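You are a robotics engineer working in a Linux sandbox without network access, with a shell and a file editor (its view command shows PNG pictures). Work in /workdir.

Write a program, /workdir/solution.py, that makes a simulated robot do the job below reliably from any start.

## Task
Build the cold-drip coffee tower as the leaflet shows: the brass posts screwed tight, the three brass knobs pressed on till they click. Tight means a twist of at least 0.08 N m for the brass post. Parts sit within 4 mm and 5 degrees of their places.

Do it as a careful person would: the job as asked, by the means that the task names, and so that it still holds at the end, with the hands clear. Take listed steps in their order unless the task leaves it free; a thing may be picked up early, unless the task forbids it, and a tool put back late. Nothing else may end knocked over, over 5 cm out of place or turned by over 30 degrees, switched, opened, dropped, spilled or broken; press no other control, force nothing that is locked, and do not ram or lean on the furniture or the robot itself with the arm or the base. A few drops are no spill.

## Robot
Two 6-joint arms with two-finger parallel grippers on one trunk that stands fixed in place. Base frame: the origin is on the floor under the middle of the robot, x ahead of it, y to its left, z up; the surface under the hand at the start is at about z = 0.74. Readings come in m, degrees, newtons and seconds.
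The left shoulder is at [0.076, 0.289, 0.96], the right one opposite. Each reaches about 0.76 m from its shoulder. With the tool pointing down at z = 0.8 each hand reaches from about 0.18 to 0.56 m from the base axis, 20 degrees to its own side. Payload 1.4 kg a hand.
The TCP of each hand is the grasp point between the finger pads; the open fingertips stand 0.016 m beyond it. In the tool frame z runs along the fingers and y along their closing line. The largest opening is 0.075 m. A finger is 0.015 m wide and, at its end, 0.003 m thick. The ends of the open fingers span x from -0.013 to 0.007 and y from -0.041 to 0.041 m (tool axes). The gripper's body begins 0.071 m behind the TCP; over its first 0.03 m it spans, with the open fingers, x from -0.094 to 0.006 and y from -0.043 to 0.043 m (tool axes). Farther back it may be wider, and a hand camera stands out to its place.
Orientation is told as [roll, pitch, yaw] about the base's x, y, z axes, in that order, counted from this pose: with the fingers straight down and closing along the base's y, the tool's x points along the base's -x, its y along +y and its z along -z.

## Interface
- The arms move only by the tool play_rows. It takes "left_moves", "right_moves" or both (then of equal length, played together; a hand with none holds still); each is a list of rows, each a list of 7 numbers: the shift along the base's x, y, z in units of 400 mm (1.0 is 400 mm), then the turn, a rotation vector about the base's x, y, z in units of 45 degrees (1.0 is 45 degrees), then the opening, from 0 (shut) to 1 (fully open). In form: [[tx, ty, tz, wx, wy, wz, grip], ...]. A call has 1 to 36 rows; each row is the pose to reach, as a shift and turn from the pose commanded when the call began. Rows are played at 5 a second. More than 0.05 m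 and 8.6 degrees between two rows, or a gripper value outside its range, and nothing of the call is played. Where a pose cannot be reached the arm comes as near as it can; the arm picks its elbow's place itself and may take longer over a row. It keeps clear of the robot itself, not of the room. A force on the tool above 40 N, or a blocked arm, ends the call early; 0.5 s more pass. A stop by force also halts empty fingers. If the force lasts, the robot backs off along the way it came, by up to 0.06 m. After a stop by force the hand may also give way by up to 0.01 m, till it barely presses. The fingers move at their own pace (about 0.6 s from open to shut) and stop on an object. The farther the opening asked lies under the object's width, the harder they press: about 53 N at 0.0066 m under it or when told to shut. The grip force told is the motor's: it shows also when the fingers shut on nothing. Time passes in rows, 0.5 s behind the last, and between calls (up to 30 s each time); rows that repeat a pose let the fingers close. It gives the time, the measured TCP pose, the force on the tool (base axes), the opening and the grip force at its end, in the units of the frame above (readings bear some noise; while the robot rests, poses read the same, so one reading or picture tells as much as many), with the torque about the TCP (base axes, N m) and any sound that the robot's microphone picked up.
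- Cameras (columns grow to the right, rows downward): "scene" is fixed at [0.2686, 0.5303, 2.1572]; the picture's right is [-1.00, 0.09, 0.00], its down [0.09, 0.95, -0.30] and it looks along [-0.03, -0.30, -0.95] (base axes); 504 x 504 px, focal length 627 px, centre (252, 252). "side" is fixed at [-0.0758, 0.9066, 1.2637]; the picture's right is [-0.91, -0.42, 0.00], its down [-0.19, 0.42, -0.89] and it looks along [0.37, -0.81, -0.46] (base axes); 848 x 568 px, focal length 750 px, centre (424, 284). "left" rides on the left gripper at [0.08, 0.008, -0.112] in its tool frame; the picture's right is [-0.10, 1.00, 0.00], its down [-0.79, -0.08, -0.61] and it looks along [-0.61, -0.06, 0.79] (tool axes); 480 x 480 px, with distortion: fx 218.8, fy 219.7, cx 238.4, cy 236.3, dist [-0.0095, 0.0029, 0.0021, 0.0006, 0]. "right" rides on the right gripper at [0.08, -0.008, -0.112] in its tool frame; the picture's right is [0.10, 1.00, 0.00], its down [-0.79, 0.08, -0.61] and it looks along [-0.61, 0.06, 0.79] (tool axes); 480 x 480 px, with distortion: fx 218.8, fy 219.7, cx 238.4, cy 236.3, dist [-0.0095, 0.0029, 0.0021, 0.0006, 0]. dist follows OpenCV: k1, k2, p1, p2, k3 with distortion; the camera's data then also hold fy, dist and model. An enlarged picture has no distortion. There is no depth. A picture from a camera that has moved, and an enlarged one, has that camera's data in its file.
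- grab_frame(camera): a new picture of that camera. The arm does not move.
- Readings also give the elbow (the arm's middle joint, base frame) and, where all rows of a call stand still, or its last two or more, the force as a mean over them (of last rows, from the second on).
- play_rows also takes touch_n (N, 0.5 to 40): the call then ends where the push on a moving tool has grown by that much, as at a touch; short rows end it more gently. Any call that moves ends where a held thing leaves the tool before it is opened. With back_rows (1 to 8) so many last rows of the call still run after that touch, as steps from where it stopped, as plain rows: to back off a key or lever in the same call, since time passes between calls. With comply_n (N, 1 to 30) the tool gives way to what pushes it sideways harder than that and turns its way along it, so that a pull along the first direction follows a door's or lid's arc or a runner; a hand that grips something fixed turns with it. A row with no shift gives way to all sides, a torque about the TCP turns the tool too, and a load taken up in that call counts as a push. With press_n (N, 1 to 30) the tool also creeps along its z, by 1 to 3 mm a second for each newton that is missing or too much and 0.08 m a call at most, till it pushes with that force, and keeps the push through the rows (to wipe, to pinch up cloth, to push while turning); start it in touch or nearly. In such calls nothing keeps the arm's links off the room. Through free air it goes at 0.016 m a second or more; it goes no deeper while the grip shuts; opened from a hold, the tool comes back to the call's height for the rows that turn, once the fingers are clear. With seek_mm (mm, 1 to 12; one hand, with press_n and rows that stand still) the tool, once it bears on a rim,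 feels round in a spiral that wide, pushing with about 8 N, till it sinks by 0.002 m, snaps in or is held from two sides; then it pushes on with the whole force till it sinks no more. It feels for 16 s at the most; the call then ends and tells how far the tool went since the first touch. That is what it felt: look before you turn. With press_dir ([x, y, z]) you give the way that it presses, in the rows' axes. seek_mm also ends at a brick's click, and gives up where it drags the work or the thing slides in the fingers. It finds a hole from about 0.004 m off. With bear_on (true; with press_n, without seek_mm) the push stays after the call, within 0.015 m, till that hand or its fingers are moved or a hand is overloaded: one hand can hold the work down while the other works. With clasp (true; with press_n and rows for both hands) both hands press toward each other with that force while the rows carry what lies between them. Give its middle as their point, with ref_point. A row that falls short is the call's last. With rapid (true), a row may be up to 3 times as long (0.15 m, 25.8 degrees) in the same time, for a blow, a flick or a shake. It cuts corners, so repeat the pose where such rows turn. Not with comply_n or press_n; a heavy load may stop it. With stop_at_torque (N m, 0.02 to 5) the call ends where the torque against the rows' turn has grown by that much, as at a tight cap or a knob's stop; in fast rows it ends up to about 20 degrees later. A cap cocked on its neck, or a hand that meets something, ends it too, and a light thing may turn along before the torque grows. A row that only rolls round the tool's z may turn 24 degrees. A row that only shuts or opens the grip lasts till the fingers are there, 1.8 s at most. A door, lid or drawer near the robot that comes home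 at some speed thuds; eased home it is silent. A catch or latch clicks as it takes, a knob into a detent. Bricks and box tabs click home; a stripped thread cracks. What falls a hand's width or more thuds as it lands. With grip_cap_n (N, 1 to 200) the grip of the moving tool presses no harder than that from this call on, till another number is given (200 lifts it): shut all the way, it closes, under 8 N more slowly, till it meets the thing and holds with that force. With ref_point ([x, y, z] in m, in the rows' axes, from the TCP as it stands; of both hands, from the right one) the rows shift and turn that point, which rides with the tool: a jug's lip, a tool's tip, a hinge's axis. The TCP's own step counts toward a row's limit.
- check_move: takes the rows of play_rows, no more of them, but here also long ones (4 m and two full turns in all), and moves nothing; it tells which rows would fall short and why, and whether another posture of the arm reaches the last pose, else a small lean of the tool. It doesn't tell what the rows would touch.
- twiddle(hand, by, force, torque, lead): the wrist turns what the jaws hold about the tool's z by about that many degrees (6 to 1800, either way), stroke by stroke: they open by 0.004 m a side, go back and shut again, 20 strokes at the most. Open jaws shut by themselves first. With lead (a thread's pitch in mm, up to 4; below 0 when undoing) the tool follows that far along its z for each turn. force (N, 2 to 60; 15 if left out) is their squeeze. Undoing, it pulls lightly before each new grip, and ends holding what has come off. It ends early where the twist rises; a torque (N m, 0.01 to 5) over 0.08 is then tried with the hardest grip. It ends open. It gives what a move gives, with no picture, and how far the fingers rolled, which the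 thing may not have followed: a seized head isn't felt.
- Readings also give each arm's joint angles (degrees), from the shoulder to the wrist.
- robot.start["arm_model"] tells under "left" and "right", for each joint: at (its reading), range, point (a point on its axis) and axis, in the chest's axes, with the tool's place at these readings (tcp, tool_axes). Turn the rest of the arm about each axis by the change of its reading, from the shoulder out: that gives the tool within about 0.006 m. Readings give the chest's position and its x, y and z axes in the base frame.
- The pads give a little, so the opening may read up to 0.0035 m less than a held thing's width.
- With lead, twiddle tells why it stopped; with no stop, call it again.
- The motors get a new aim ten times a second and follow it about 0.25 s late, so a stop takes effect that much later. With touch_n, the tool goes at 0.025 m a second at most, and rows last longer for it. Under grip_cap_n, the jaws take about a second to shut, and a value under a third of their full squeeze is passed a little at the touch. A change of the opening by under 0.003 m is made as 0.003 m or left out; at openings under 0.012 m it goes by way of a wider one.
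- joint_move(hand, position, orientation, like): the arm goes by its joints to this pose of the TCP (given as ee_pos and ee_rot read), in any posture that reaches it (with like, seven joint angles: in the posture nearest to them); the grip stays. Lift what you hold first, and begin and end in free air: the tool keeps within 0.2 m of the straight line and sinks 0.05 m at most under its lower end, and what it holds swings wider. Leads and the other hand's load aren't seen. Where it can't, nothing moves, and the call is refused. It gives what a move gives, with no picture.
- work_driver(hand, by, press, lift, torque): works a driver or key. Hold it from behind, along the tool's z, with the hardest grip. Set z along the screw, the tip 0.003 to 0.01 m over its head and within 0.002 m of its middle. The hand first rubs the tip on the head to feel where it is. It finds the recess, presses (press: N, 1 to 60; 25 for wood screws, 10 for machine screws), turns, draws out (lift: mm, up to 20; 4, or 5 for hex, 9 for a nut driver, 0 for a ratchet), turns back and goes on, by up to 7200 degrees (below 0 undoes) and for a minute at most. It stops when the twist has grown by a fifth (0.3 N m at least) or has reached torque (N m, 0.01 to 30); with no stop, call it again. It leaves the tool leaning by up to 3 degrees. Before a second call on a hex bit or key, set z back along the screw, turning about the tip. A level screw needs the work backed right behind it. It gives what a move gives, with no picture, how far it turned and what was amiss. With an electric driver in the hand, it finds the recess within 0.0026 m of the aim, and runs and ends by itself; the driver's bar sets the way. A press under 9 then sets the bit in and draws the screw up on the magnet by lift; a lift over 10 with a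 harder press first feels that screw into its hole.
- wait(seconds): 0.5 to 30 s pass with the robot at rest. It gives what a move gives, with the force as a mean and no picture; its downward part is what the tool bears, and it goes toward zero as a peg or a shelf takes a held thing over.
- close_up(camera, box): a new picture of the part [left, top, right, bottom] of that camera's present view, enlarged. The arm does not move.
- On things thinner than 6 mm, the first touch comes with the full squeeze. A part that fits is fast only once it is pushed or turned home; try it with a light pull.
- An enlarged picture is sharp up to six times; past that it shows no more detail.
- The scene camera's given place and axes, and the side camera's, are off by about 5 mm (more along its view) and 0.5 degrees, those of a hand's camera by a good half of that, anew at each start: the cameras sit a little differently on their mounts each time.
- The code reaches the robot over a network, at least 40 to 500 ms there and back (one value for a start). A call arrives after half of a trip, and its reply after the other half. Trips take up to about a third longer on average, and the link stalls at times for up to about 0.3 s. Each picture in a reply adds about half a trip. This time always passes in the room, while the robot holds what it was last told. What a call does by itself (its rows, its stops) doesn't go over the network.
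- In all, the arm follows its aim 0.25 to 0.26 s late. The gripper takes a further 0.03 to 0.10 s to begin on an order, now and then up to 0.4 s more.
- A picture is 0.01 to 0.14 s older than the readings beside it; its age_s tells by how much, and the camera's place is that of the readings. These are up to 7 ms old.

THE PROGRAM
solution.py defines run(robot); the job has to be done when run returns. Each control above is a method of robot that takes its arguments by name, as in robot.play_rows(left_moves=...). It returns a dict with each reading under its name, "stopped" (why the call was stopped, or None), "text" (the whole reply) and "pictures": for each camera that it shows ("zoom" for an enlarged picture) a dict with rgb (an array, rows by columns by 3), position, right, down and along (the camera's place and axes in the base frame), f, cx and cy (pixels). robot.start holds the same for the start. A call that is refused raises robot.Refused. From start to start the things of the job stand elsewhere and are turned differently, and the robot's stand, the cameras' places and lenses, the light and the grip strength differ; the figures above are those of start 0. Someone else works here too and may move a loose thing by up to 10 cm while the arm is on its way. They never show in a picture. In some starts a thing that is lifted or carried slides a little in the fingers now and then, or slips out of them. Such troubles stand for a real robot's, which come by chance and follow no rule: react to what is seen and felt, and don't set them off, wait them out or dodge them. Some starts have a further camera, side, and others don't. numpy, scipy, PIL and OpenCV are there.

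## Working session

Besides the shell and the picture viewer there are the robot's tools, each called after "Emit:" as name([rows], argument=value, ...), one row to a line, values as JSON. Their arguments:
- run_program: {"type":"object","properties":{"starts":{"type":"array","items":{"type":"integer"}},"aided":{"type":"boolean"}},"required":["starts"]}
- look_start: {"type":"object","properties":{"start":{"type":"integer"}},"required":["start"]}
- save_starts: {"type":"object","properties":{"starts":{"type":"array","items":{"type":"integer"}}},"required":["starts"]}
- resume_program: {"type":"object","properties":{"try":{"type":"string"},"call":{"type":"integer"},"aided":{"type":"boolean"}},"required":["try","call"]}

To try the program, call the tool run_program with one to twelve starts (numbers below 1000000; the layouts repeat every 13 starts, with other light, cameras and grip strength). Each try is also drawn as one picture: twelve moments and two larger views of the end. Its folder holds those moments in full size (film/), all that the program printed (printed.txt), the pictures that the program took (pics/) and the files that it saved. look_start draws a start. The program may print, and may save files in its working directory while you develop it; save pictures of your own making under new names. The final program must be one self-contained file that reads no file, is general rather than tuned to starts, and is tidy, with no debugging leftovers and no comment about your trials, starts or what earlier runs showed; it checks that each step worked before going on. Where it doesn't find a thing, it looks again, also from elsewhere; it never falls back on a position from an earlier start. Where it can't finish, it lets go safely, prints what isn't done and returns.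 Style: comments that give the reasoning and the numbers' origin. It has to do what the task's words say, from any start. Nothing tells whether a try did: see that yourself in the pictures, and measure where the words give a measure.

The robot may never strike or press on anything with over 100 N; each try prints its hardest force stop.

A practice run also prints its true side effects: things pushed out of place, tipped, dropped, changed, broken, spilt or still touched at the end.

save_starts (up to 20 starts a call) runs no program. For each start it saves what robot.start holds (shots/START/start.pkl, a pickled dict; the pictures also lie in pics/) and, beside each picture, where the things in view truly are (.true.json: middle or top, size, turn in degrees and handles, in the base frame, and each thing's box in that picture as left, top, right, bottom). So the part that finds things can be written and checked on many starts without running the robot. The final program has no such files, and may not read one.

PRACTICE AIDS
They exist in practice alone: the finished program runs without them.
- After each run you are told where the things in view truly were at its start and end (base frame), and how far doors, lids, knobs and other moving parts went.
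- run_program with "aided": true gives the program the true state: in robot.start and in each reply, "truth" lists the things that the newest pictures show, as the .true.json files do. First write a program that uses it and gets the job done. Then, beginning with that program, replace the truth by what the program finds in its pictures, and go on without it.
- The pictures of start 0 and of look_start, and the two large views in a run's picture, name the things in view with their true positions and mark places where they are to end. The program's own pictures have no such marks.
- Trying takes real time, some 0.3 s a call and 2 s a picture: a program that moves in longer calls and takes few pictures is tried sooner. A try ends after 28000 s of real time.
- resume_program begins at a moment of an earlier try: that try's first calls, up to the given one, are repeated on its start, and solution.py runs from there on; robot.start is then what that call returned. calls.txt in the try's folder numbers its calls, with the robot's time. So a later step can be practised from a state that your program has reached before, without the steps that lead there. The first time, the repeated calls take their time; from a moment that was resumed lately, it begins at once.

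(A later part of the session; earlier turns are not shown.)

```bash
cd /workdir; sed -n 1,430p src/f_job.py
```

```text
# ------------------------------------------------------------------- the job

class Handling:
    """How a kind is held and where it goes.  In mm: its width between the pads, the
    fingertips' heights over its underside, the height of its seat over the table, how
    far above that it first meets the tower, and where it rests till it is driven
    home.  In N: the grip and its weight."""

    def __init__(self, width, tips, seat, entry, rest, grip, weight):
        self.width, self.seat, self.entry, self.rest = MM * np.array([width, seat, entry, rest])
        self.tips, self.grip, self.weight = MM * np.array(tips), grip, weight
        self.release = self.width + 9 * MM


# In the leaflet's order.  Glass and thin plastic get a gentle grip, metal and wood the full one.
HANDLING = {KIT[name]: Handling(*figures) for name, figures in {
    "brass post": (15, (52, 66), 18, 11, 4, 200, 1.4),
    "carafe": (58, (33,), 18, 5, 0, 28, 0.7),
    "dark shelf": (22, (2,), 108, 22, 0, 200, 0.4),
    "cup": (56, (30,), 100, 18, 0, 28, 0.5),
    "screen": (13, (7,), 136, 12, 0, 200, 0.2),
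    "black post": (15, (36, 50), 118, 12, 0, 200, 0.5),
    "pale shelf": (27, (2,), 190, 18, 0, 200, 0.4),
    "knob": (18, (4.5,), 200, 8, 3, 200, 0.3),
    "tank": (58, (52,), 182, 16, 0, 28, 0.5),
    "lid": (18, (16,), 253, 7, 0, 200, 0.2)}.items()}
# A part that has tumbled is this wide (mm) at these heights on its axis, where it may be taken.
# From this lean (degrees) it falls upright by itself, with a good margin.
RIGHTING = {KIT[name]: (width * MM, MM * np.array(heights), lean * DEG) for name, (width, heights, lean) in {
    "brass post": (15, (20, 45, 70), 0), "black post": (15, (18, 38, 58), 0), "knob": (18, (12.5,), 15),
    "carafe": (58, (32,), 12), "cup": (56, (33,), 12), "tank": (58, (48,), 6),
    "screen": (47, (1,), 50), "lid": (58, (9,), 48)}.items()}
BASE, BRASS_POST, KNOB = KIT["base"], KIT["brass post"], KIT["knob"]
INSETS = ("carafe", "cup", "screen", "tank", "lid")
PAD = MM * np.array([-2, 0, 8])  # where the pads hold a part's axis, in tool axes
TIP = MM * np.array([4.5, 0, 17.2])  # the fingertips' foremost corner
TILTS, WIDE_TILTS = DEG * np.arange(-30, 61, 7.5), DEG * np.arange(-60, 76, 5)
SKEWS = DEG * np.arange(-20, 21, 10)  # what the open fingers have room for
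# Aims (outward, aside) for one go after the other.  A part that lands short slides outward and in.
SEARCH = MM * np.array([(-0.6, 0), (-0.6, 0), (-2.2, 0), (1, 0), (-1, 1.3), (-1, -1.3), (-3.5, 0), (2.5, 0),
                        (1, 1.3), (1, -1.3), (-2.5, 1.3), (-2.5, -1.3)])


class Part:
    def __init__(self, kind, T):
        self.kind, self.T = kind, T
        self.fast = kind not in (BRASS_POST, KNOB)  # these must be screwed or pressed home

    def width(self):
        return RIGHTING[self.kind][0] if tumbled(self.T) else HANDLING[self.kind].width

    def grasps(self):
        """(tilt, family of grasps) for all ways to take it as it rests."""
        kind, T = self.kind, self.T
        if not tumbled(T):
            return [(tilt, family) for tilt, tip in product(TILTS, HANDLING[kind].tips)
                    for family in grasps(kind, tilt, tip)]
        # The fingers close level, 2.5 mm over the table at the least, and across its axis or nearly.
        floor = apply(T, kind.hull)[:, 2].min() + 2.5 * MM
        ways = YAWS if T[2, 2] < -0.9 else np.arctan2(T[1, 2], T[0, 2]) + np.r_[SKEWS, SKEWS + np.pi]
        return [(tilt, inv(T) @ tool_pose((x, y, max(z, floor + overhang(tilt))), half, tilt) @ pose(-PAD))
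                for x, y, z in apply(T, np.outer(RIGHTING[kind][1], UP))
                for tilt in WIDE_TILTS for half in np.split(ways, 2)]


class Hold:
    """A part in a hand: its width there, the lean at which it rested, and its
    pose in tool axes, as it was taken and as it was last seen."""

    def __init__(self, arm, part, H):
        self.arm, self.part, self.width, self.taken, self.H = arm, part, part.width(), H, H
        self.lean, self.shape = lean_of(part.T) * tumbled(part.T), part.kind.look(part.T).shape

    def empty(self):
        return self.arm.width < self.width - 6 * MM

    def rise(self, T=np.eye(4)):
        return rise_of(self.part.kind, inv(self.H), T)

    def leeway(self):
        """The pads fix it across their faces; it may sink and swing between them."""
        to_part = inv(self.taken)
        across = unit(np.cross(to_part[:3, 1], UP))
        R, pad = np.c_[across, np.cross(UP, across), UP], apply(to_part, PAD)
        spreads = [1 * MM, 0.4 * MM, 3 * MM, 0.8 * DEG, 2 * DEG, 1.5 * DEG if self.part.kind.plate else 1e-4]
        return np.block([[R, np.cross(pad, R.T).T], [0 * R, R]]) * spreads


def outline(kind, T, margin=0.0):
    """Points round a part."""
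    return apply(T, np.vstack([circle(kind.radius + margin, z, 16)[0] for z in (-margin, kind.height + margin)]))


def opening_for(width):
    return min(width + 15 * MM, FULL - 2 * MM)


def overhang(tilt):
    """How far the fingertips reach below the pads' middle."""
    return -apply(tool_pose((0, 0, 0), 0.0, tilt), finger_points(0) - PAD)[:, 2].min()


def grasps(kind, tilt, tip):
    """Tool poses in an upright part's axes, in families whose members are alike by its symmetry."""
    up = (tip + overhang(tilt)) * UP
    if not kind.plate:
        return [tool_pose(up, YAWS, tilt) @ pose(-PAD)]
    # One finger goes into the shelf's hole, the other onto the middle of a side (45 mm out).
    sides = DEG * np.array([60, 180, 300])
    web = (45 * MM - HANDLING[kind].width / 2) * heading(sides) + up
    return [tool_pose(web, sides + way, tilt) @ pose(-PAD) for way in (90 * DEG, -90 * DEG)]


def squared(grasp, T):
    """A round part's pose in tool axes once the pads, closing at `grasp`, have centred and squared it.
    Its axes are spun so that x points down as it rests at T, or else away from the hand."""
    H, height = inv(grasp), apply(grasp, PAD)[2]
    axis = unit(H[:3, 2] * (1, 0, 1))
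    x = np.cross((0, 1, 0), axis)
    x *= np.copysign(1, x @ (UP - 9 * (T @ grasp)[2, :3]))
    return pose(apply(H, height * UP) * (1, 0, 1) - height * axis, np.c_[x, np.cross(axis, x), axis])


def rise_of(kind, grasp, T=np.eye(4)):
    """How far the hand must go up for its fingertips to pass over a part that rests as at T."""
    return max(apply(T, kind.hull)[:, 2].max() - apply(T @ grasp, finger_points(0))[:, 2].min(), 0.01) + 0.015


def rests(kind, spots, lean=0.0):
    """Poses for a part at each of these spots, turned all ways."""
    return spots[..., None, :, :] @ upright(yaw=CORNER_TURNS if kind.plate else YAWS) @ kind.resting(lean)


class Job:
    def __init__(self, robot):
        self.robot = robot
        self.arms = [Arm(robot, "left"), Arm(robot, "right")]
        self.base = None  # the tower's pose
        self.built = [(BASE, np.zeros(3))]  # kinds and their places in the tower
        self.loose = []
        self.stands = np.full(CELLS, TABLE)
        self.rack = []  # where posts stood
        self.shift = np.zeros(3)  # of the robot in the scene camera's reckoning, which all poses share
        self.area = None  # bounds of what is surely table
        self.vain = []  # where a part was looked for in vain
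        self.fallen = set()  # kinds of which one went astray, and may have tumbled
        self.held = None
        self.pending = None  # the part that was let go at its place but is not finished
        self.surveys = 0
        self.last = None  # the arm that worked last

    # What stands where

    def tower(self):
        return [] if self.base is None else [(kind, self.base @ pose(at)) for kind, at in self.built]

    def things(self, without=None):
        return self.tower() + [(part.kind, part.T) for part in self.loose if part is not without]

    def room(self, arm, without=None):
        ground = self.stands.astype(np.float32)

        def column(a, b, radius, top):
            patch = np.zeros(CELLS, np.float32)
            ends = (tuple(int(k) for k in cell(np.asarray(p) + self.shift)[::-1]) for p in (a, b))
            np.maximum(ground, cv2.line(patch, *ends, top, round(2 * radius / CELL)), out=ground)
        # The robot's platform and mast, the shoulder, and the parked other arm.
        (x, right), (_, left) = (cell(self.shift + PLATFORM * (1, side, 0)) for side in (-1, 1))
        ground[:x, right:left] = PLATFORM[2]
        other = self.arms[arm is self.arms[0]]
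        column((0, 0, 0), (0, 0, 0), 0.04, 2.0)
        column(arm.shoulder, arm.shoulder, 0.06, 1.0)
        column(other.shoulder, self.parking(other)[:3, 3], 0.06, 2.0)
        for spot in self.rack:
            column(spot - self.shift, spot - self.shift, 0.034, TABLE + RACK_TOP + 0.01)
        return Room(ground, self.things(without))

    def tower_shape(self, without=INSETS):
        """As far as it is built; as a rule without the parts that sit in it with play."""
        shape = Shape()
        for kind, at in self.built:
            if kind.name not in without:
                shape.add(kind.shape, at)
        return shape

    def tower_kind(self):
        """The tower as one thing to search for; its top plate gives the colour."""
        if len(self.built) == 1:
            return BASE
        top, at = [(kind, at) for kind, at in self.built if kind.plate][-1]
        kind = Kind("base", self.tower_shape(()), 82, 29, top.colour, [(38, (at[2] + top.probes[0, 2]) / MM)])
        kind.period = 2 * np.pi
        return kind

    def lacking(self):
        """How many of each kind are not in the tower yet."""
        counts = {kind: kind.count - sum(other is kind for other, _ in self.built) for kind in KIT.values()}
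        return {kind: count for kind, count in counts.items() if count}

    def due(self):
        """The kind that the leaflet asks for next, if any."""
        return next((kind for kind in HANDLING if kind in self.lacking()), None)

    def places(self, kind):
        """A kind's free places in the tower.  The far corner comes first, so that
        the hand need not reach over a done one."""
        places = (CORNERS if kind.count > 1 else np.zeros((1, 3))) + HANDLING[kind].seat * UP
        places = [at for at in places if all(other is not kind or norm(at - used) > MM for other, used in self.built)]
        return sorted(places, key=lambda at: -apply(self.base, at)[0])

    # Getting about

    def parking(self, arm):
        """Out to the side, clear of the other arm and of the scene camera's view."""
        side = np.sign(arm.shoulder[1]) * 80 * DEG
        return tool_pose(arm.shoulder + 0.2 * heading(side) + 0.99 * UP, side, 0.0)

    def parked(self, arm):
        return norm(arm.tool()[:3, 3] - self.parking(arm)[:3, 3]) < 0.05

    def park(self, arm):
        if not self.parked(arm):
            self.travel(arm, self.parking(arm), alone=False)

    def travel(self, arm, goal, opening=None, alone=True):
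        """Go to a pose over and round what stands in the way."""
        if alone:
            self.park(self.arms[arm is self.arms[0]])
        q, slack = arm.solve(goal)
        part = self.held.part if self.held and self.held.arm is arm else None
        load = np.zeros((0, 3)) if part is None else outline(part.kind, self.held.H)
        way, gap = self.room(arm, part).route(arm, q, max(arm.width, opening or 0), load)
        LOG('travel', arm.side, goal[:3, 3] * 1e3, 'gap', gap * 1e3, 'slack', slack / DEG)
        if slack < -DEG or gap < 0:
            raise Trouble(f"the {arm.side} hand has no clear way to {goal[:3, 3].round(2)}")
        path = [arm.q]
        for q in way:
            # Each leg starts and ends gently, as the soft joints would cut a fast corner.
            length = max(norm(arm.tool(q)[:3, 3] - arm.tool(path[-1])[:3, 3]) / 0.03, abs(q - path[-1]).max() / (6 * DEG))
            if length > 0.01:
                share = (1 - np.cos(np.linspace(0, np.pi, 4 + int(1.2 * length))[1:])) / 2
                path += list(path[-1] + np.outer(share, q - path[-1]))
        if len(path) > 1 and not arm.trace(path[1:], opening):
            if arm.hitch != "out of reach" or norm(offset(arm.tool(), goal)[:3]) > 0.012:
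                arm.barred.append(q)
                raise Trouble(f"the {arm.side} arm did not get there: {arm.hitch}")

    def visit(self, arm, tools):
        """Go with an open hand to the first of these poses that is easy and well clear."""
        q, slack = arm.solve(tools)
        good = (slack > 5 * DEG) & (self.room(arm).clearance(arm, q, FULL) > 0.025) & (tools[:, 2, 3] > 0.87)
        if good.any():
            self.travel(arm, tools[good.argmax()], FULL)
        return good.any()

    # Looking round

    def scene_sights(self):
        """Enlarged pictures of the table, each with the patches to search in it."""
        for arm in self.arms:
            self.park(arm)
        lens, sights = View(self.robot.start["pictures"]["scene"]), []
        for patches in PATCHES.reshape(2, 2, 4, 2, 3).swapaxes(1, 2).reshape(8, 4, 3):
            points = apply(inv(lens.pose), patches.mean(0) + box((-180, 180), (-180, 180), (0, 100), (2, 2, 2)))
            patches = patches[lens.uncovered(apply(inv(lens.pose), patches))]
            if len(patches):
                reply = self.robot.close_up(camera="scene", box=frame(lens, points))
                sights.append((View(reply["pictures"]["zoom"]), patches))
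        return sights

    def hand_sights(self, arm):
        """The same from three high poses of a hand, for its half of the table.  They
        differ from survey to survey, so that a second look sees what the first did not."""
        sights, side = [], np.sign(arm.shoulder[1])
        patches = PATCHES[side * PATCHES[:, 1] > -0.1]
        for bearing, tilt in ((-15, 3), (20, 28), (-35, 28)):
            bearing = side * (bearing + 18 * np.sin(2.3 * self.surveys)) * DEG
            reach, z = np.mgrid[0.28:0.14:-0.03, 1.1:0.97:-0.02].reshape(2, -1, 1)
            if not self.visit(arm, tool_pose(arm.shoulder + reach * heading(bearing) + z * UP, bearing, tilt * DEG)):
                continue
            camera = inv(arm.tool() @ arm.mount)
            cover = [(finger_shape(FULL), inv(arm.mount)), *((kind.bulk, camera @ T) for kind, T in self.tower())]
            spots = box((-75, 75), (-75, 75), (10, 60), (4, 4, 2))
            shares = np.array([arm.lens.uncovered(apply(camera, patch + spots), cover).mean() for patch in patches])
            sights += [(arm.look(patch + box((-100, 100), (-100, 100), (0, 90), (2, 2, 2))), patch[None])
                       for patch in patches[shares > 0.4]]
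            patches = patches[shares < 0.9]
        self.park(arm)
        return sights

    def survey(self, hands=True, tower=False):
        """Find all loose parts anew, and the tower if asked.  Gives the cameras' sights."""
        cameras = [self.scene_sights(), *map(self.hand_sights, self.arms * hands)]
        DUMP(self, f'cams{self.surveys}', [[(v.rgb, v.focal, v.centre, v.pose, p) for v, p in c] for c in cameras])
        self.surveys += hands
        wanted, self.loose = self.lacking(), []
        if self.pending:
            wanted[self.pending.kind] -= 1
            self.loose.append(self.pending)
        wanted, taken = ({self.tower_kind(): 1, **wanted}, []) if tower else (wanted, self.things())
        trials = weigh(cameras, wanted, taken, self.stands, self.fallen, self.vain)
        for kind, T in choose(trials, wanted, taken, 0.22):
            LOG('found', kind.name, (T @ kind.centre)[:3, 3] * 1e3, 'lean %.0f yaw %.0f' % (lean_of(T) / DEG, np.arctan2(T[1, 2], T[0, 2]) / DEG * tumbled(T)), [(round(t[0], 2), bool(t[3].cover)) for t in trials if t[1] is T])
            if kind.name != "base":
                self.loose.append(Part(kind, T))
            else:  # its corners look alike; each keeps its number
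                yaw = 0 if self.base is None else yaw_of(self.base)
                self.base = upright(T[:3, 3], yaw + wrap(yaw_of(T) - yaw, BASE.period))
        return cameras

    def calibrate(self, arm):
        """Learn the arm's errors from pictures of the base, taken in postures that differ widely."""
        sightings, fingers, arm.errors = [], None, 0 * arm.errors
        for yaw, tilt, distance in ((0, 15, 0.27), (-50, 5, 0.24), (50, 5, 0.24), (25, 32, 0.22), (-25, 32, 0.3),
                                    (0, 0, 0.2), (-65, 20, 0.22), (65, 20, 0.22), (0, 45, 0.24)):
            # The base shows 23 degrees above the picture's middle, clear of the fingers.
            more, back = (grid.ravel() for grid in np.mgrid[0:31:10, 0:0.17:0.02])
            camera = tool_pose(self.base[:3, 3], arm.bearing(self.base[:3, 3]) + yaw * DEG, (tilt + more) * DEG)
            camera = camera @ pose(rotation=arm.mount[:3, :3]) @ pose(np.outer(distance + back, (0, 0.39, -0.92)))
            if not self.visit(arm, camera @ inv(arm.mount)):
                continue
            if fingers is None:
                view, shape = arm.look(apply(arm.tool(), [(0, -0.06, 0.02), (0, 0.06, -0.03)])), finger_shape(arm.width)
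                view.cover, shape.solids = [], []
                fingers = view.find(shape, inv(arm.mount), 8 * MM, np.diag(np.repeat([3 * MM, 0.2 * DEG], 3)))
            doubt = 1.0 if len(sightings) < 3 else 0.3
            view = arm.look(outline(BASE, self.base, 0.04 * doubt))
            fit = view.find(BASE.shape, inv(view.pose) @ self.base, 0.05 * doubt,
                            doubt * np.diag(np.repeat([0.015, 3 * DEG], 3)), self.cover(view), count=5)
            if fit.score > 0.55:
                sightings.append((arm.q + arm.play, fit, self.base))
                misfit = arm.calibrate(sightings, fingers)
        if len(sightings) < 4:
            arm.errors = 0 * arm.errors
            self.vain.append((0, self.base, BASE))
            raise TowerLost(f"the {arm.side} hand's camera does not find the base")
        LOG('calibrated', arm.side, misfit, arm.errors[:3] * 1e3, arm.errors[3:9] / DEG, arm.errors[9:15] * U6, arm.errors[15:])
        q = np.array([sighting[0] for sighting in sightings])
        return (arm.tool(q) - arm.chain(q)[0])[:, :3, 3].mean(0)

    def get_ready(self):
        """Calibrate both arms on the base, then find the parts."""
        self.base = None
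        for hands in (False, True):
            if self.base is None:
                self.survey(hands, tower=True)
        if self.base is None:
            raise TowerLost("the base is not to be seen")
        # The readings are right on average, so their mean error is the scene camera's.
        self.shift = np.mean([self.calibrate(arm) for arm in self.arms], axis=0) * (1, 1, 0)
        cameras = self.survey()
        again = choose(detect(cameras[0], {BASE: 1}, [], self.stands), {BASE: 1}, [], 0.45)
        if any(apart(T, self.base) > 6 * MM for _, T in again):
            raise TowerLost("the base was moved during the calibration")
        self.stands = stand_heights(cameras, [T[:3, 3] for _, T in self.things()])
        self.rack = [part.T[:3, 3] for part in self.loose if part.kind.floor > TABLE]
        self.area = ConvexHull([T[:2, 3] for _, T in self.things()]).equations

    def cover(self, view, without=None, frame=False):
        """What may hide things in a picture, in camera axes; the tower's frame only if asked."""
        things = [(kind, T) for k, (kind, T) in enumerate(self.things(without))
                  if frame or k >= len(self.built) or kind.name in INSETS]
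        return [(kind.bulk, inv(view.pose) @ T) for kind, T in things if apart(T, view.pose) < 0.4]

    def locate(self, arm, part):
        """A loose part's pose as the hand's camera sees it now."""
        kind, doubted = part.kind, part.kind in self.fallen and part is not self.pending
        reach = 0.03 if doubted else 0.015
        view = arm.look(outline(kind, part.T, reach))
        cover = self.cover(view, part, frame=True)

        def fit_at(T):
            if tumbled(T):  # it may lean on something
                leeway = leeway_of(kind, reach, 4 * MM, 3 * DEG, 7 * DEG, T)
            else:  # a post may stand on the rack or on the table
                leeway = leeway_of(kind, reach, 3 * MM + (kind.floor - TABLE) / 3, 0.25 * DEG + lean_of(T) / 4, T=T)
            return view.find(kind.look(T).shape, inv(view.pose) @ T, reach, leeway, cover, count=4)
        fit, others = fit_at(part.T), []
        if tumbled(part.T):  # from afar its ends are easily mixed up
            spot = pose((*(part.T @ kind.centre)[:2, 3], TABLE))
            yaws = np.arctan2(part.T[1, 2], part.T[0, 2]) + np.array([0, np.pi])
            others = [fit_at(spot @ T) for T in [np.eye(4), *kind.tumbles(yaws)]]
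            fit = max([fit, *others], key=lambda other: other.score + 0.02 * (other is fit))
        T = view.pose @ fit.T
        SNAP(view, [(kind.look(T).shape, fit.T, cover)], f'locate {kind.name} {fit.score:.2f}')
        LOG('locate', kind.name, round(fit.score, 2), offset(part.T, T) * U6, np.sort([f.score for f in others])[::-1][:6])
        if fit.score < 0.35:
            self.vain.append((fit.score, part.T, kind))
            self.pending = None
            raise Lost(f"the {kind.name} is not where it was")
        return levelled(T) if lean_of(T) < 4 * DEG else T

    def sight_tower(self, arm, at, close=None):
        """The tower's pose as the hand's camera sees it round the place `at`.  A wide
        picture tells the distance; a `close` one, if given, sharpens the rest."""
        view = arm.look(apply(self.base, np.vstack([circle(0.08, at[2] + dz, 12)[0] for dz in (-0.02, 0.02)])))
        shape, cover = self.tower_shape(), self.cover(view)
        fit = view.find(shape, inv(view.pose) @ self.base, 10 * MM, leeway_of(BASE, 5 * MM, lean=0.4 * DEG), cover)
        tower = view.pose @ fit.T
        SNAP(view, [(shape, fit.T, cover)], f'tower {fit.score:.2f}')
        text = f'{fit.score:.2f} {offset(self.base @ pose(at), tower @ pose(at)) * U6}'
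        if fit.score < 0.35:
            LOG('  tower', text)
            raise TowerLost("the tower is not where it was")
        if close:
            fit = close.refine(shape, inv(close.pose) @ tower, 2 * fit.leeway, self.cover(close), spans=(1, 0.6, 0.4))
            text += f' close {fit.score:.2f} {offset(tower @ pose(at), close.pose @ fit.T @ pose(at))[:3] * 1e3}'
            tower = close.pose @ fit.T
        LOG('  tower', text)
        self.base = levelled(tower @ pose(at[2] * UP), TABLE)
        return tower

    def sight_held(self, *points):
        """Fit the held part anew in a picture that also takes in `points`."""
        hold, kind = self.held, self.held.part.kind
        arm = hold.arm
        if hold.empty():
            raise Lost(f"the {kind.name} has slipped from the fingers")
        view = arm.look(np.vstack([outline(kind, arm.tool() @ hold.H, 6 * MM), *points]))
        taken = inv(arm.mount) @ hold.taken
        fit = view.find(hold.shape, taken, 6 * MM, hold.leeway())
        if fit.score < 0.45 or norm(inv(hold.leeway()) @ offset(taken, fit.T)) > 3:  # it has slid
            again = view.find(hold.shape, taken, 20 * MM, 4 * hold.leeway(), count=6)
            if again.score > max(fit.score - 0.02, 0.45):
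                fit, hold.taken = again, arm.mount @ again.T
        hold.H, hold.part.T = arm.mount @ fit.T, view.pose @ fit.T
        SNAP(view, [(hold.shape, fit.T, ())], f'held {fit.score:.2f}')
        LOG('  held', kind.name, round(fit.score, 2), offset(hold.taken, hold.H) * U6, 'w %.1f' % (arm.width * 1e3))
```

```bash
cd /workdir; sed -n 431,905p src/f_job.py
```

```text
        return view

    def sight_seated(self, view, kind, seat, cover):
        """Fit a part near its seat; pins and holes leave it little play."""
        play = 1.5 * MM if kind.name in INSETS else 0.7 * MM
        return view.find(kind.shape, inv(view.pose) @ seat, 8 * MM, leeway_of(kind, play, 3 * MM, 1.5 * DEG), cover)

    # Planning

    def approach(self, kind, grasp):
        """How far above its seat a part is brought in; the carafe comes down between the posts."""
        return 0.13 if kind.name == "carafe" else max(HANDLING[kind].entry + 0.02, rise_of(kind, grasp))

    def options(self, part):
        """All ways to take a part: (cost, arm, family of grasps, its easiest)."""
        kind, T, found = part.kind, part.T, []
        support = max(apply(T, kind.hull)[:, 2].min(), TABLE)
        for arm in self.arms:
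            room = self.room(arm, part)
            for tilt, family in part.grasps():
                cost = room.ease(arm, T @ family, rise_of(kind, family[0], T), opening_for(part.width()), support)
                cost += (family[:, 2, 1] / 0.2) ** 2  # for a skew
                found.append((cost.min() + (tilt / (45 * DEG) - 0.3) ** 2, arm, family, family[cost.argmin()]))
        return found

    def plan(self, part, later=None):
        """The easiest way to bring a part toward its place: (cost, arm, grasp in the part's axes, poses
        on the table to put it down and take it anew, or None).  With `later`, the job as it
        will stand then, the part is only to be put where it will be handy."""
        if tumbled(part.T):
            return self.plan_righting(part)
        kind, handling, options, then = part.kind, HANDLING[part.kind], self.options(part), later or self
        seat = self.base @ pose(then.places(kind)[0])
        support = seat[2, 3] + handling.entry * (not kind.plate)
        rooms = {(job, arm): job.room(arm, part) for job in {self, then} for arm in self.arms}
        puts = [rooms[then, arm].ease(arm, seat @ family, self.approach(kind, grasp), handling.release, support).min()
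                for _, arm, family, grasp in options]
        plans = [(np.inf if later else take + put, arm, grasp, None) for (take, arm, _, grasp), put in zip(options, puts)]
        if min(plan[0] for plan in plans) > 2 and len(spots := self.free_spots(part)):
            takes = [option[0] for option in options]
            there = {job: [rooms[job, arm].ease(arm, spots[:, None] @ family, rise_of(kind, grasp),
                                                opening_for(handling.width), TABLE).min(1)
                           if take < min(takes) + 3 or put < min(puts) + 3 else np.full(len(spots), np.inf)
                           for (take, arm, family, grasp), put in zip(options, puts)] for job in {self, then}}
            onward = np.min([cost + put for cost, put in zip(there[then], puts)], axis=0) + 1.5  # for the extra handling
            plans += [(take + min(cost + onward), arm, grasp, rests(kind, spots[np.argmin(cost + onward)]))
                      for (take, arm, _, grasp), cost in zip(options, there[self])]
        return min(plans, key=lambda plan: plan[0])

    def plan_righting(self, part):
        """The same for a part that has tumbled.  The hand pitches it by a right angle or so and
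        puts it down; failing that it only lays it where, and the way round, that will be easy."""
        kind, lean, spots = part.kind, lean_of(part.T), self.free_spots(part)
        goals = [(90 * DEG, 0)] if lean > 160 * DEG else [(0.0, 0), (RIGHTING[kind][2], 0.5)]
        rooms, plans, lays = {arm: self.room(arm, part) for arm in self.arms}, [(np.inf, None, None, None)], []

        def put(arm, H, lean):
            """The cost of each pose at the spots; they serve as well to take it from."""
            rest, poses = kind.resting(lean), rests(kind, spots, lean)
            if apply(rest @ inv(H), finger_points(0))[:, 2].min() < MM:
                return np.full(poses.shape[:2], np.inf)
            return rooms[arm].ease(arm, poses @ inv(H), rise_of(kind, inv(H), rest), opening_for(part.width()), TABLE)
        if not len(spots):
            return plans[0]
        onward = np.inf
        for take, arm, family, grasp in self.options(part):
            H = squared(grasp if take < np.inf else family[len(family) // 2], part.T)
            cost, goal = min(((put(arm, H, goal) + extra, goal) for goal, extra in goals), key=lambda way: way[0].min())
            plans.append((take + cost.min(), arm, grasp, rests(kind, spots[cost.min(1).argmin()], goal)))
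            lays.append((take + 3, arm, grasp, put(arm, H, lean)))
            onward = np.minimum(onward, lays[-1][3] + cost.min())
        poses = rests(kind, spots, lean).reshape(-1, 1, 4, 4)
        plans += [(take + np.min(cost + onward), arm, grasp, poses[np.argmin(cost + onward)])
                  for take, arm, grasp, cost in lays]
        return min(plans, key=lambda plan: plan[0])

    def free_spots(self, part, shun=0.0):
        """Poses on bare table, well apart, amid the places where the parts stood; `shun` m more from the tower."""
        grid, extent = cell_points(5).reshape(-1, 3), part.kind.extent(part.T)
        grid = grid[(grid[:, :2] @ self.area[:, :2].T + self.area[:, 2]).max(1) < -extent / 2]
        bare = np.uint8(self.room(self.arms[0], part).heights < TABLE + MM)
        free = np.minimum(CELL * cv2.distanceTransform(bare, cv2.DIST_L2, 3)[cell(grid)],
                          norm(grid - self.base[:3, 3], axis=1) - BASE.radius - shun) - extent
        spots = []
        while len(spots) < 14 and free.max() > 0.015:
            spots.append(grid[free.argmax()])
            free[norm(grid - spots[-1], axis=1) < 0.06] = 0
        return upright(np.reshape(spots, (-1, 3)), yaw_of(part.T) * part.kind.plate)

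    # Handling

    def descend(self, arm, goal, rise):
        """Take the open hand straight down to `goal` from `rise` above it."""
        arm.vet(goal)
        arm.settle(raised(goal, rise), PAD, 1.5 * MM, tries=3)
        arm.move(goal, 0.06)

    def grip(self, arm, goal, part, force):
        """Settle the open hand at `goal` and close it on a part."""
        error = arm.settle(goal, PAD, 1.0 * MM, height=0.7, tries=6)
        error > 1.5 * MM and LOG('  settle', error * 1e3)
        if error > 5 * MM:
            raise Trouble(f"the fingers do not get round the {part.kind.name}")
        arm.grip(0, grip_cap_n=force)
        STATUS(arm, '  gripped')
        if abs(arm.width - part.width()) > 5 * MM:
            raise Trouble(f"the fingers did not get the {part.kind.name}")

    def pick(self, part, later=None):
        """Take a part up.  Gives the poses to put it down at, if it cannot go straight to its place."""
        kind, handling = part.kind, HANDLING[part.kind]
        for _ in range(4):
            cost, arm, grasp, poses = self.plan(part, later)
            if cost == np.inf:
                raise Trouble(f"no grasp of the {kind.name} suits both its places")
            LOG('PICK', kind.name, arm.side, 'cost %.2f tilt %.0f' % (cost, np.arcsin(-(part.T @ grasp)[2, 0]) / DEG), part.T[:3, 3] * 1e3, 'lean %.0f' % (lean_of(part.T) / DEG), '' if poses is None else 'to lean %.0f' % (lean_of(poses[0]) / DEG))
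            rise = rise_of(kind, grasp, part.T)
            self.travel(arm, raised(part.T @ grasp, rise), opening_for(part.width()))
            before, part.T = part.T, self.locate(arm, part)
            if apart(before, part.T) < 8 * MM and norm(offset(before, part.T)[3:]) < 8 * DEG:
                break
        else:
            raise Trouble(f"the {kind.name} is seen differently each time")
        self.descend(arm, part.T @ grasp, rise)
        self.grip(arm, part.T @ grasp, part, handling.grip)
        H = inv(arm.tool()) @ part.T
        if kind.plate:
            H[1, 3] = inv(grasp)[1, 3]  # the closing pads bring it to their middle
        else:
            H = squared(inv(H), part.T)
        self.held, self.pending, arm.load = Hold(arm, part, H), None, handling.weight
        arm.move(raised(arm.tool(), rise), 0.05)
        STATUS(arm, '  lifted')
        return poses

    def set_down(self, poses):
        """Put the held part on the table, at the easiest of these poses."""
        hold = self.held
        arm, part, kind = hold.arm, hold.part, hold.part.kind
        self.sight_held()
        rise = max(map(hold.rise, poses[::max(len(poses) - 1, 1)]), default=0)
        cost = self.room(arm, part).ease(arm, poses @ inv(hold.H), rise, opening_for(hold.width), TABLE)
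        if cost.min(initial=np.inf) == np.inf:
            raise Trouble(f"there is no room to put the {kind.name} down")
        spot = poses[cost.argmin()]
        LOG('SET DOWN', kind.name, spot[:3, 3] * 1e3, cost.min(), 'tilt %.0f' % (np.arcsin(-(spot @ inv(hold.H))[2, 0]) / DEG))
        self.travel(arm, raised(spot @ inv(hold.H), rise))
        self.sight_held()
        goal, foot = spot @ inv(hold.H), hold.H[:3, 3]
        arm.vet(goal)
        arm.move(raised(goal, 8 * MM), 0.06)
        arm.settle(raised(goal, 6 * MM), foot, 1.5 * MM, tries=4)
        arm.move(raised(goal, -6 * MM), 0.015)  # heights are known to about 4 mm
        T = arm.tool() @ hold.H
        STATUS(arm, f'  set {offset(spot, T) * U6}')
        if not hold.lean or lean_of(T) < RIGHTING[kind][2] + 12 * DEG:  # it falls upright about its lowest point
            low = kind.hull[apply(T, kind.hull)[:, 2].argmin()]
            T = levelled(upright(apply(T, low), yaw_of(T)) @ pose(-low), TABLE)
        self.let_go(T, opening_for(hold.width))

    def aim(self, seat):
        """The tool pose that puts the held part on `seat` (tower axes)."""
        hold, at = self.held, seat[:3, 3]
        kind = hold.part.kind
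        view = self.sight_held(apply(self.base @ seat, circle(kind.radius + 8 * MM, 0, 12)[0]))
        goal = self.sight_tower(hold.arm, at, view) @ seat
        below, its_place = self.built[-1]
        if kind.name in ("screen", "lid"):  # they go into a part that has play itself
            cover = [(kind.bulk, inv(view.pose) @ hold.part.T), (self.tower_shape(), inv(view.pose) @ goal @ inv(seat))]
            fit = self.sight_seated(view, below, goal @ pose(its_place - at), cover)
            LOG('  into', below.name, round(fit.score, 2), offset(goal @ pose(its_place - at), view.pose @ fit.T) * U6)
            goal[:2, 3] += 0.7 * (apply(view.pose @ fit.T, at - its_place) - goal[:3, 3])[:2]
        return goal @ inv(hold.H)

    def insert(self, at):
        """Bring the held part to its place `at` in the tower."""
        hold = self.held
        arm, kind = hold.arm, hold.part.kind
        handling, approach = HANDLING[kind], self.approach(kind, inv(hold.H))
        self.sight_held()
        seats = rests(kind, pose(at))
        cost = self.room(arm, hold.part).ease(arm, self.base @ seats @ inv(hold.H), approach, handling.release,
                                              TABLE + at[2] + handling.entry * (not kind.plate))
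        if cost.min() == np.inf:
            raise Trouble(f"the {kind.name} cannot be set in as it is held")
        seat = seats[cost.argmin()]
        self.travel(arm, raised(self.base @ seat @ inv(hold.H), approach))
        self.sight_held()
        self.sight_tower(arm, at + 0.1 * UP * (kind.name == "carafe"))
        arm.vet(self.base @ seat @ inv(hold.H))
        arm.move(raised(self.base @ seat @ inv(hold.H), handling.entry + 7 * MM), 0.06)
        for out, side in SEARCH:
            goal = self.aim(seat)
            ahead = arm.bearing(goal[:3, 3])
            if self.lower(goal, out * heading(ahead) + side * heading(ahead + 90 * DEG)):
                return
            arm.move(raised(goal, handling.entry + 5 * MM), 0.04)
        raise Trouble(f"the {kind.name} does not go in")

    def lower(self, goal, aside):
        """One go at bringing the held part down to its seat.  The push stays at a few
        newtons: more would bend the wrist aside, drag the tower or turn the part in the pads."""
        arm, kind, foot = self.held.arm, self.held.part.kind, self.held.H[:3, 3]
        handling = HANDLING[kind]

        def over():
            return apply(arm.tool(), foot) - apply(goal, foot)
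        # It starts from where the shoulder's arc meets the entry 3 mm farther down.
        arc = arm.jacobian(arm.q, foot)[:3, 1]
        arm.settle(pose(aside + 3 * MM * arc / arc[2]) @ raised(goal, handling.entry), foot,
                   lever=0.06 if kind.plate else 0.005, tries=8)
        LOG('  land', (over() - arc / arc[2] * (over()[2] - handling.entry)) @ upright(yaw=arm.bearing(goal[:3, 3]))[:3, :3] * 1e3)
        for depth in (8 * MM, 13 * MM):
            arm.nod(foot, handling.entry - depth - over()[2])
            LOG('   dip', over() @ upright(yaw=arm.bearing(goal[:3, 3]))[:3, :3] * 1e3)
            if over()[2] < handling.entry - 3 * MM:
                break
        else:
            return False
        push = 0.0
        while (here := over())[2] > handling.rest + 1.5 * MM and push < 4:
            # A pin leads a slim part; the others have play and are steered to the middle.
            stay = pose(here * (1, 1, 0) * (kind.count > 1))
            arm.move(raised(stay @ goal, max(here[2] - 8 * MM, handling.rest - 2 * MM)), 0.015, push=push)
            STATUS(arm, f'   down {push} {over() @ upright(yaw=arm.bearing(goal[:3, 3]))[:3, :3] * 1e3}')
            if over()[2] > here[2] - 1.2 * MM:
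                push += 2.5 if over()[2] > handling.rest + 3 * MM else np.inf
        return over()[2] < min(handling.rest + 3 * MM, handling.entry - 2.5 * MM)

    def press(self, arm, heard):
        """Push the gripped knob straight down, harder step by step, till more snaps than `heard` are heard."""
        q, start = arm.q, arm.tool()
        # The pads hold about 28 N, which takes a command of 35.  The robot takes
        # a joint for blocked that trails its command by 12 degrees.
        most = min(35, 12 * DEG / abs(arm.jacobian(q)[2] / STIFFNESS).max())
        for push in [*np.linspace(8, most, 1 + int(most / 4)), most - 5, most]:
            if arm.snaps > heard or not arm.trace([q] * 2, push=push):
                break
            STATUS(arm, f'  push {push:.0f} {(arm.tool() - start)[:3, 3] * 1e3}')
        arm.move(raised(start, -MM))
        return arm.snaps > heard

    def press_home(self, part, at):
        """Take a knob that stands on its pin anew and press it.  At a tilt of
        10 degrees the push runs through the wrist and does not bend it."""
        opening, options = opening_for(part.width()), []
        for arm in self.arms:
            room = self.room(arm, part)
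            for tilt in DEG * np.arange(0, 36, 5):
                tools = pose(at) @ grasps(KNOB, tilt, 6 * MM)[0]
                cost = room.ease(arm, self.base @ tools, 0.03, opening, TABLE + at[2]) + (tilt / (12 * DEG) - 0.8) ** 2
                options.append((cost.min(), arm, tools[cost.argmin()]))
        cost, arm, tool = min(options, key=lambda option: option[0])
        if cost == np.inf:
            raise Trouble("neither hand can press the knob")
        LOG('PRESS HOME', arm.side, cost, np.arcsin(-tool[2, 0]) / DEG)
        self.travel(arm, raised(self.base @ tool, 0.03), opening)
        goal = self.sight_tower(arm, at) @ tool
        self.descend(arm, goal, 0.03)
        self.grip(arm, goal, part, HANDLING[KNOB].grip)
        snapped = self.press(arm, arm.snaps)
        arm.grip(opening)
        arm.move(raised(goal, 0.03), 0.05)
        return snapped, arm

    def let_go(self, T, opening):
        """Open the hand over a part that rests at T, and rise clear of it."""
        hold, self.held = self.held, None
        rise = hold.rise(hold.arm.tool() @ hold.H)
        hold.arm.load, hold.part.T = 0.0, T
        hold.arm.grip(opening)
        hold.arm.move(raised(hold.arm.tool(), rise), 0.06)

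    def sits(self, arm, at):
        """Whether the pending part sits at its place; till it is fast it may stand 5 mm proud."""
        part, kind = self.pending, self.pending.kind
        view = arm.look(outline(kind, self.base @ pose(at), 0.012))
        tower = self.sight_tower(arm, at + kind.height / 2 * UP, view)
        cover = [(self.tower_shape(), inv(view.pose) @ tower)]
        fit = self.sight_seated(view, kind, tower @ pose(at), cover)
        if fit.score < 0.35:  # it may lie askew
            fit = view.find(kind.shape, inv(view.pose) @ tower @ pose(at), 0.02,
                            leeway_of(kind, 6 * MM, 8 * MM, 8 * DEG), cover, count=6)
        off = offset(tower @ pose(at), view.pose @ fit.T)
        SNAP(view, [(kind.shape, fit.T, cover)], f'inspect {fit.score:.2f}')
        LOG('INSPECT', kind.name, round(fit.score, 2), off * U6)
        if fit.score < 0.35:
            self.pending = None
            raise Lost(f"the {kind.name} is not seen in the tower")
        part.T = self.base @ pose(at) @ nudge(off)
        return norm(off[:2]) < 3.5 * MM and abs(off[2]) < (3 if part.fast else 8) * MM and norm(off[3:]) < 4 * DEG

    def tighten(self, part, at):
        """Screw a standing brass post down, clockwise, stroke by stroke."""
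        opening, options = opening_for(part.width()), []
        for arm in self.arms:
            room, post = self.room(arm, part), levelled(self.base @ pose(at))
            post = upright(post[:3, 3], arm.bearing(post[:3, 3]) + np.pi)
            for tilt in TILTS:
                family = grasps(BRASS_POST, tilt, 0.062)[0]
                easy = room.ease(arm, post @ family, 0.065, opening, TABLE) < 2
                runs = np.flatnonzero(np.diff(np.r_[0, easy, 0])).reshape(-1, 2)
                options += [(min(b - a, 19) - 8 * abs(tilt - 10 * DEG) + (arm is self.last), arm, tilt, yaw_of(post) + YAWS[[b - 1, a]])
                            for a, b in runs if b - a > 3]
        if not options:
            raise Trouble("neither hand can turn the brass post")
        _, arm, tilt, (first, last) = max(options, key=lambda option: option[0])
        LOG('TIGHTEN', arm.side, tilt / DEG, (first - last) / DEG)
        grasp, total = grasps(BRASS_POST, tilt, 0.062)[0][0], 0.0

        def at_post(tower, yaw):
            return upright(apply(tower, at + 2 * MM * UP), yaw) @ grasp
        self.travel(arm, raised(at_post(self.base, first), 0.065), opening)
        tower = self.sight_tower(arm, at + 0.03 * UP)
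        self.descend(arm, at_post(tower, first), 0.065)
        steps = np.linspace(0, last - first, 2 + int((first - last) / (7.5 * DEG)))[1:]
        tight = False
        while total < 2400 * DEG:
            tower = self.sight_tower(arm, at + 0.03 * UP)
            self.grip(arm, at_post(tower, first), part, 30)
            start, centre = arm.tool(), apply(arm.tool(), PAD)
            path = arm.solve(raised(turned(start, centre, steps), steps / (2 * np.pi) * MM))[0]
            # The thread has about four turns.  Toward its end the twist is read every
            # 30 degrees, as going on with a tight post would turn the loose base.
            for piece in np.array_split(path, 1 + (total > 950 * DEG) * (len(path) // 4)):
                arm.trace(piece, push=1.0)
                total += abs(steps[0]) * len(piece)
                STATUS(arm, f'  stroke {total / DEG:.0f} lag {(arm.command - arm.q) / DEG}')
                if arm.moment[2] > 0.15:
                    break
            # Friction adds up to 0.08 N m to the reading, so 0.18 proves the 0.08 asked for.
            if arm.moment[2] > 0.13 or total > 1300 * DEG:
                arm.send([arm.command], grip_cap_n=45)
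                arm.trace(arm.solve(turned(arm.tool(), centre, DEG * np.array([-2, -4])))[0], push=1.0)
                STATUS(arm, f'  proof lag {(arm.command - arm.q) / DEG}')
                tight = arm.moment[2] > 0.18
            arm.grip(opening)
            if tight:
                break
            back = np.linspace(first + steps[np.argmin(norm(path - arm.q, axis=1))], first, 2 + len(steps) // 2)[1:]
            arm.trace(arm.solve(at_post(tower, back))[0], rapid=True)
        arm.move(raised(arm.tool(), 0.065), 0.06)
        return tight, arm

    # The steps

    def clear_ahead(self):
        """Move the parts that the grown tower would put out of reach, while it is still low."""
        for part in self.loose:
            later, earlier = copy(self), list(HANDLING)[:list(HANDLING).index(part.kind)]
            later.built = self.built + [(kind, at) for kind in earlier for at in self.places(kind)]
            later.loose = [other for other in self.loose if other.kind not in earlier]
            then, now = (min(option[0] for option in job.options(part)) for job in (later, self))
            then > 1.5 and LOG('ahead', part.kind.name, then, now)
            if then > now + 3 and self.plan(part, later)[0] < np.inf:
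                self.set_down(self.pick(part, later))

    def make_room(self, part):
        """Move a neighbour away that keeps the fingers from a part."""
        for other in sorted(self.loose, key=lambda other: apart(other.T, part.T))[1:4]:
            without = copy(self)
            without.loose = [rest for rest in self.loose if rest is not other]
            if without.plan(part)[0] < np.inf and self.plan(other, self)[0] < np.inf:
                return self.set_down(self.pick(other, self))

    def bring(self, kind, at):
        """Fetch a part of this kind and let go of it at its place.  Gives the arm."""
        parts = [self.pending] if self.pending else [part for part in self.loose if part.kind is kind]
        if not parts:
            raise Lost(f"no {kind.name} is to be seen")
        cost, part = min(((self.plan(part)[0], part) for part in parts), key=lambda choice: choice[0])
        if cost == np.inf and not self.pending:
            self.make_room(part)
        for _ in range(5):
            poses = self.pick(part)
            if poses is None:
                break
            self.set_down(poses)
        else:
            raise Trouble(f"the {kind.name} cannot be brought to the tower")
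        arm = self.last = self.held.arm
        heard = arm.snaps
        self.insert(at)
        self.pending = part
        if kind is KNOB:
            part.fast = self.press(arm, heard)
        self.let_go(self.base @ pose(at), HANDLING[kind].release)
        return arm

    def return_to(self, at):
        """Bring a hand over the pending part, to look at it.  Gives the arm."""
        part = self.pending
        part.T = self.base @ pose(at)
        cost, arm, _, grasp = min(self.options(part), key=lambda option: option[0])
        if cost == np.inf:
            raise Trouble(f"neither hand gets to the {part.kind.name}")
        self.travel(arm, raised(part.T @ grasp, rise_of(part.kind, grasp)), opening_for(part.width()))
        return arm

    def fit_part(self, kind, at):
        """One step of the leaflet, or what a setback has left of it."""
        if not (self.pending and self.sits(self.return_to(at), at)):
            if not self.sits(self.bring(kind, at), at):
                raise Trouble(f"the {kind.name} does not sit right")
        part = self.pending
        if not part.fast:
            part.fast, arm = (self.tighten if kind is BRASS_POST else self.press_home)(part, at)
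            if not (self.sits(arm, at) and part.fast):
                part.fast = False
                raise Trouble(f"the {kind.name} does not get fast")
        self.loose.remove(part)
        self.built.append((kind, at))
        self.pending = None

    def free_hands(self, trouble=None):
        """After a setback: draw the hand back, and put down what it still holds."""
        hold = self.held
        if hold and hold.empty():
            part, self.held, hold.arm.load = hold.part, None, 0.0
            self.fallen.add(part.kind)
            # What falls from just over its place may well have landed on it.
            seat = self.base @ pose(self.places(part.kind)[0])
            if part.kind is self.due() and apart(hold.arm.tool() @ hold.H, seat) < 0.015:
                self.pending = part
            else:
                self.loose.remove(part)
        for arm in self.arms:
            if not self.parked(arm):
                if arm.opening == 0 and not self.held:
                    arm.grip(min(arm.width + 9 * MM, FULL))
                if self.room(arm).clearance(arm, arm.q, arm.width) < 0.02:
                    arm.move(raised(arm.tool(), 0.065), 0.05)
        if self.held:
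            self.pending, spots = None, self.free_spots(hold.part, 0.1 * isinstance(trouble, TowerLost))
            poses = np.stack([rests(hold.part.kind, spots, lean) for lean in {0.0, hold.lean}])
            self.set_down(poses.reshape(-1, 4, 4))

    def persist(self, step):
        """Do a step; after a setback put things in order and try again, seven times at most."""
        trouble, doubt = None, None
        for _ in range(8):
            try:
                if trouble:
                    self.free_hands(trouble)
                if doubt and self.area is not None:
                    self.fallen.add(self.due())
                    self.survey(tower=isinstance(doubt, TowerLost))
                doubt = None
                return step()
            except Trouble as error:
                LOG('!! SETBACK', repr(error))
                trouble = error
                if isinstance(error, Lost) and not isinstance(doubt, TowerLost):
                    doubt = error
        raise trouble

    def work(self):
        for arm in self.arms:
            arm.jump(arm.solve(self.parking(arm))[0])
        self.persist(self.get_ready)
        self.persist(self.clear_ahead)
        self.build()

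    def build(self):
        while kind := self.due():
            CHECKPOINT(self, f'{len(self.built):02d}')
            at = self.places(kind)[0]
            self.persist(lambda: self.fit_part(kind, at))

    def leave(self):
        """End with empty hands, clear of the tower."""
        try:
            self.persist(lambda: (self.free_hands(), *map(self.park, self.arms)))
        except Trouble as trouble:
            print(f"The hands could not be cleared: {trouble}.")
```

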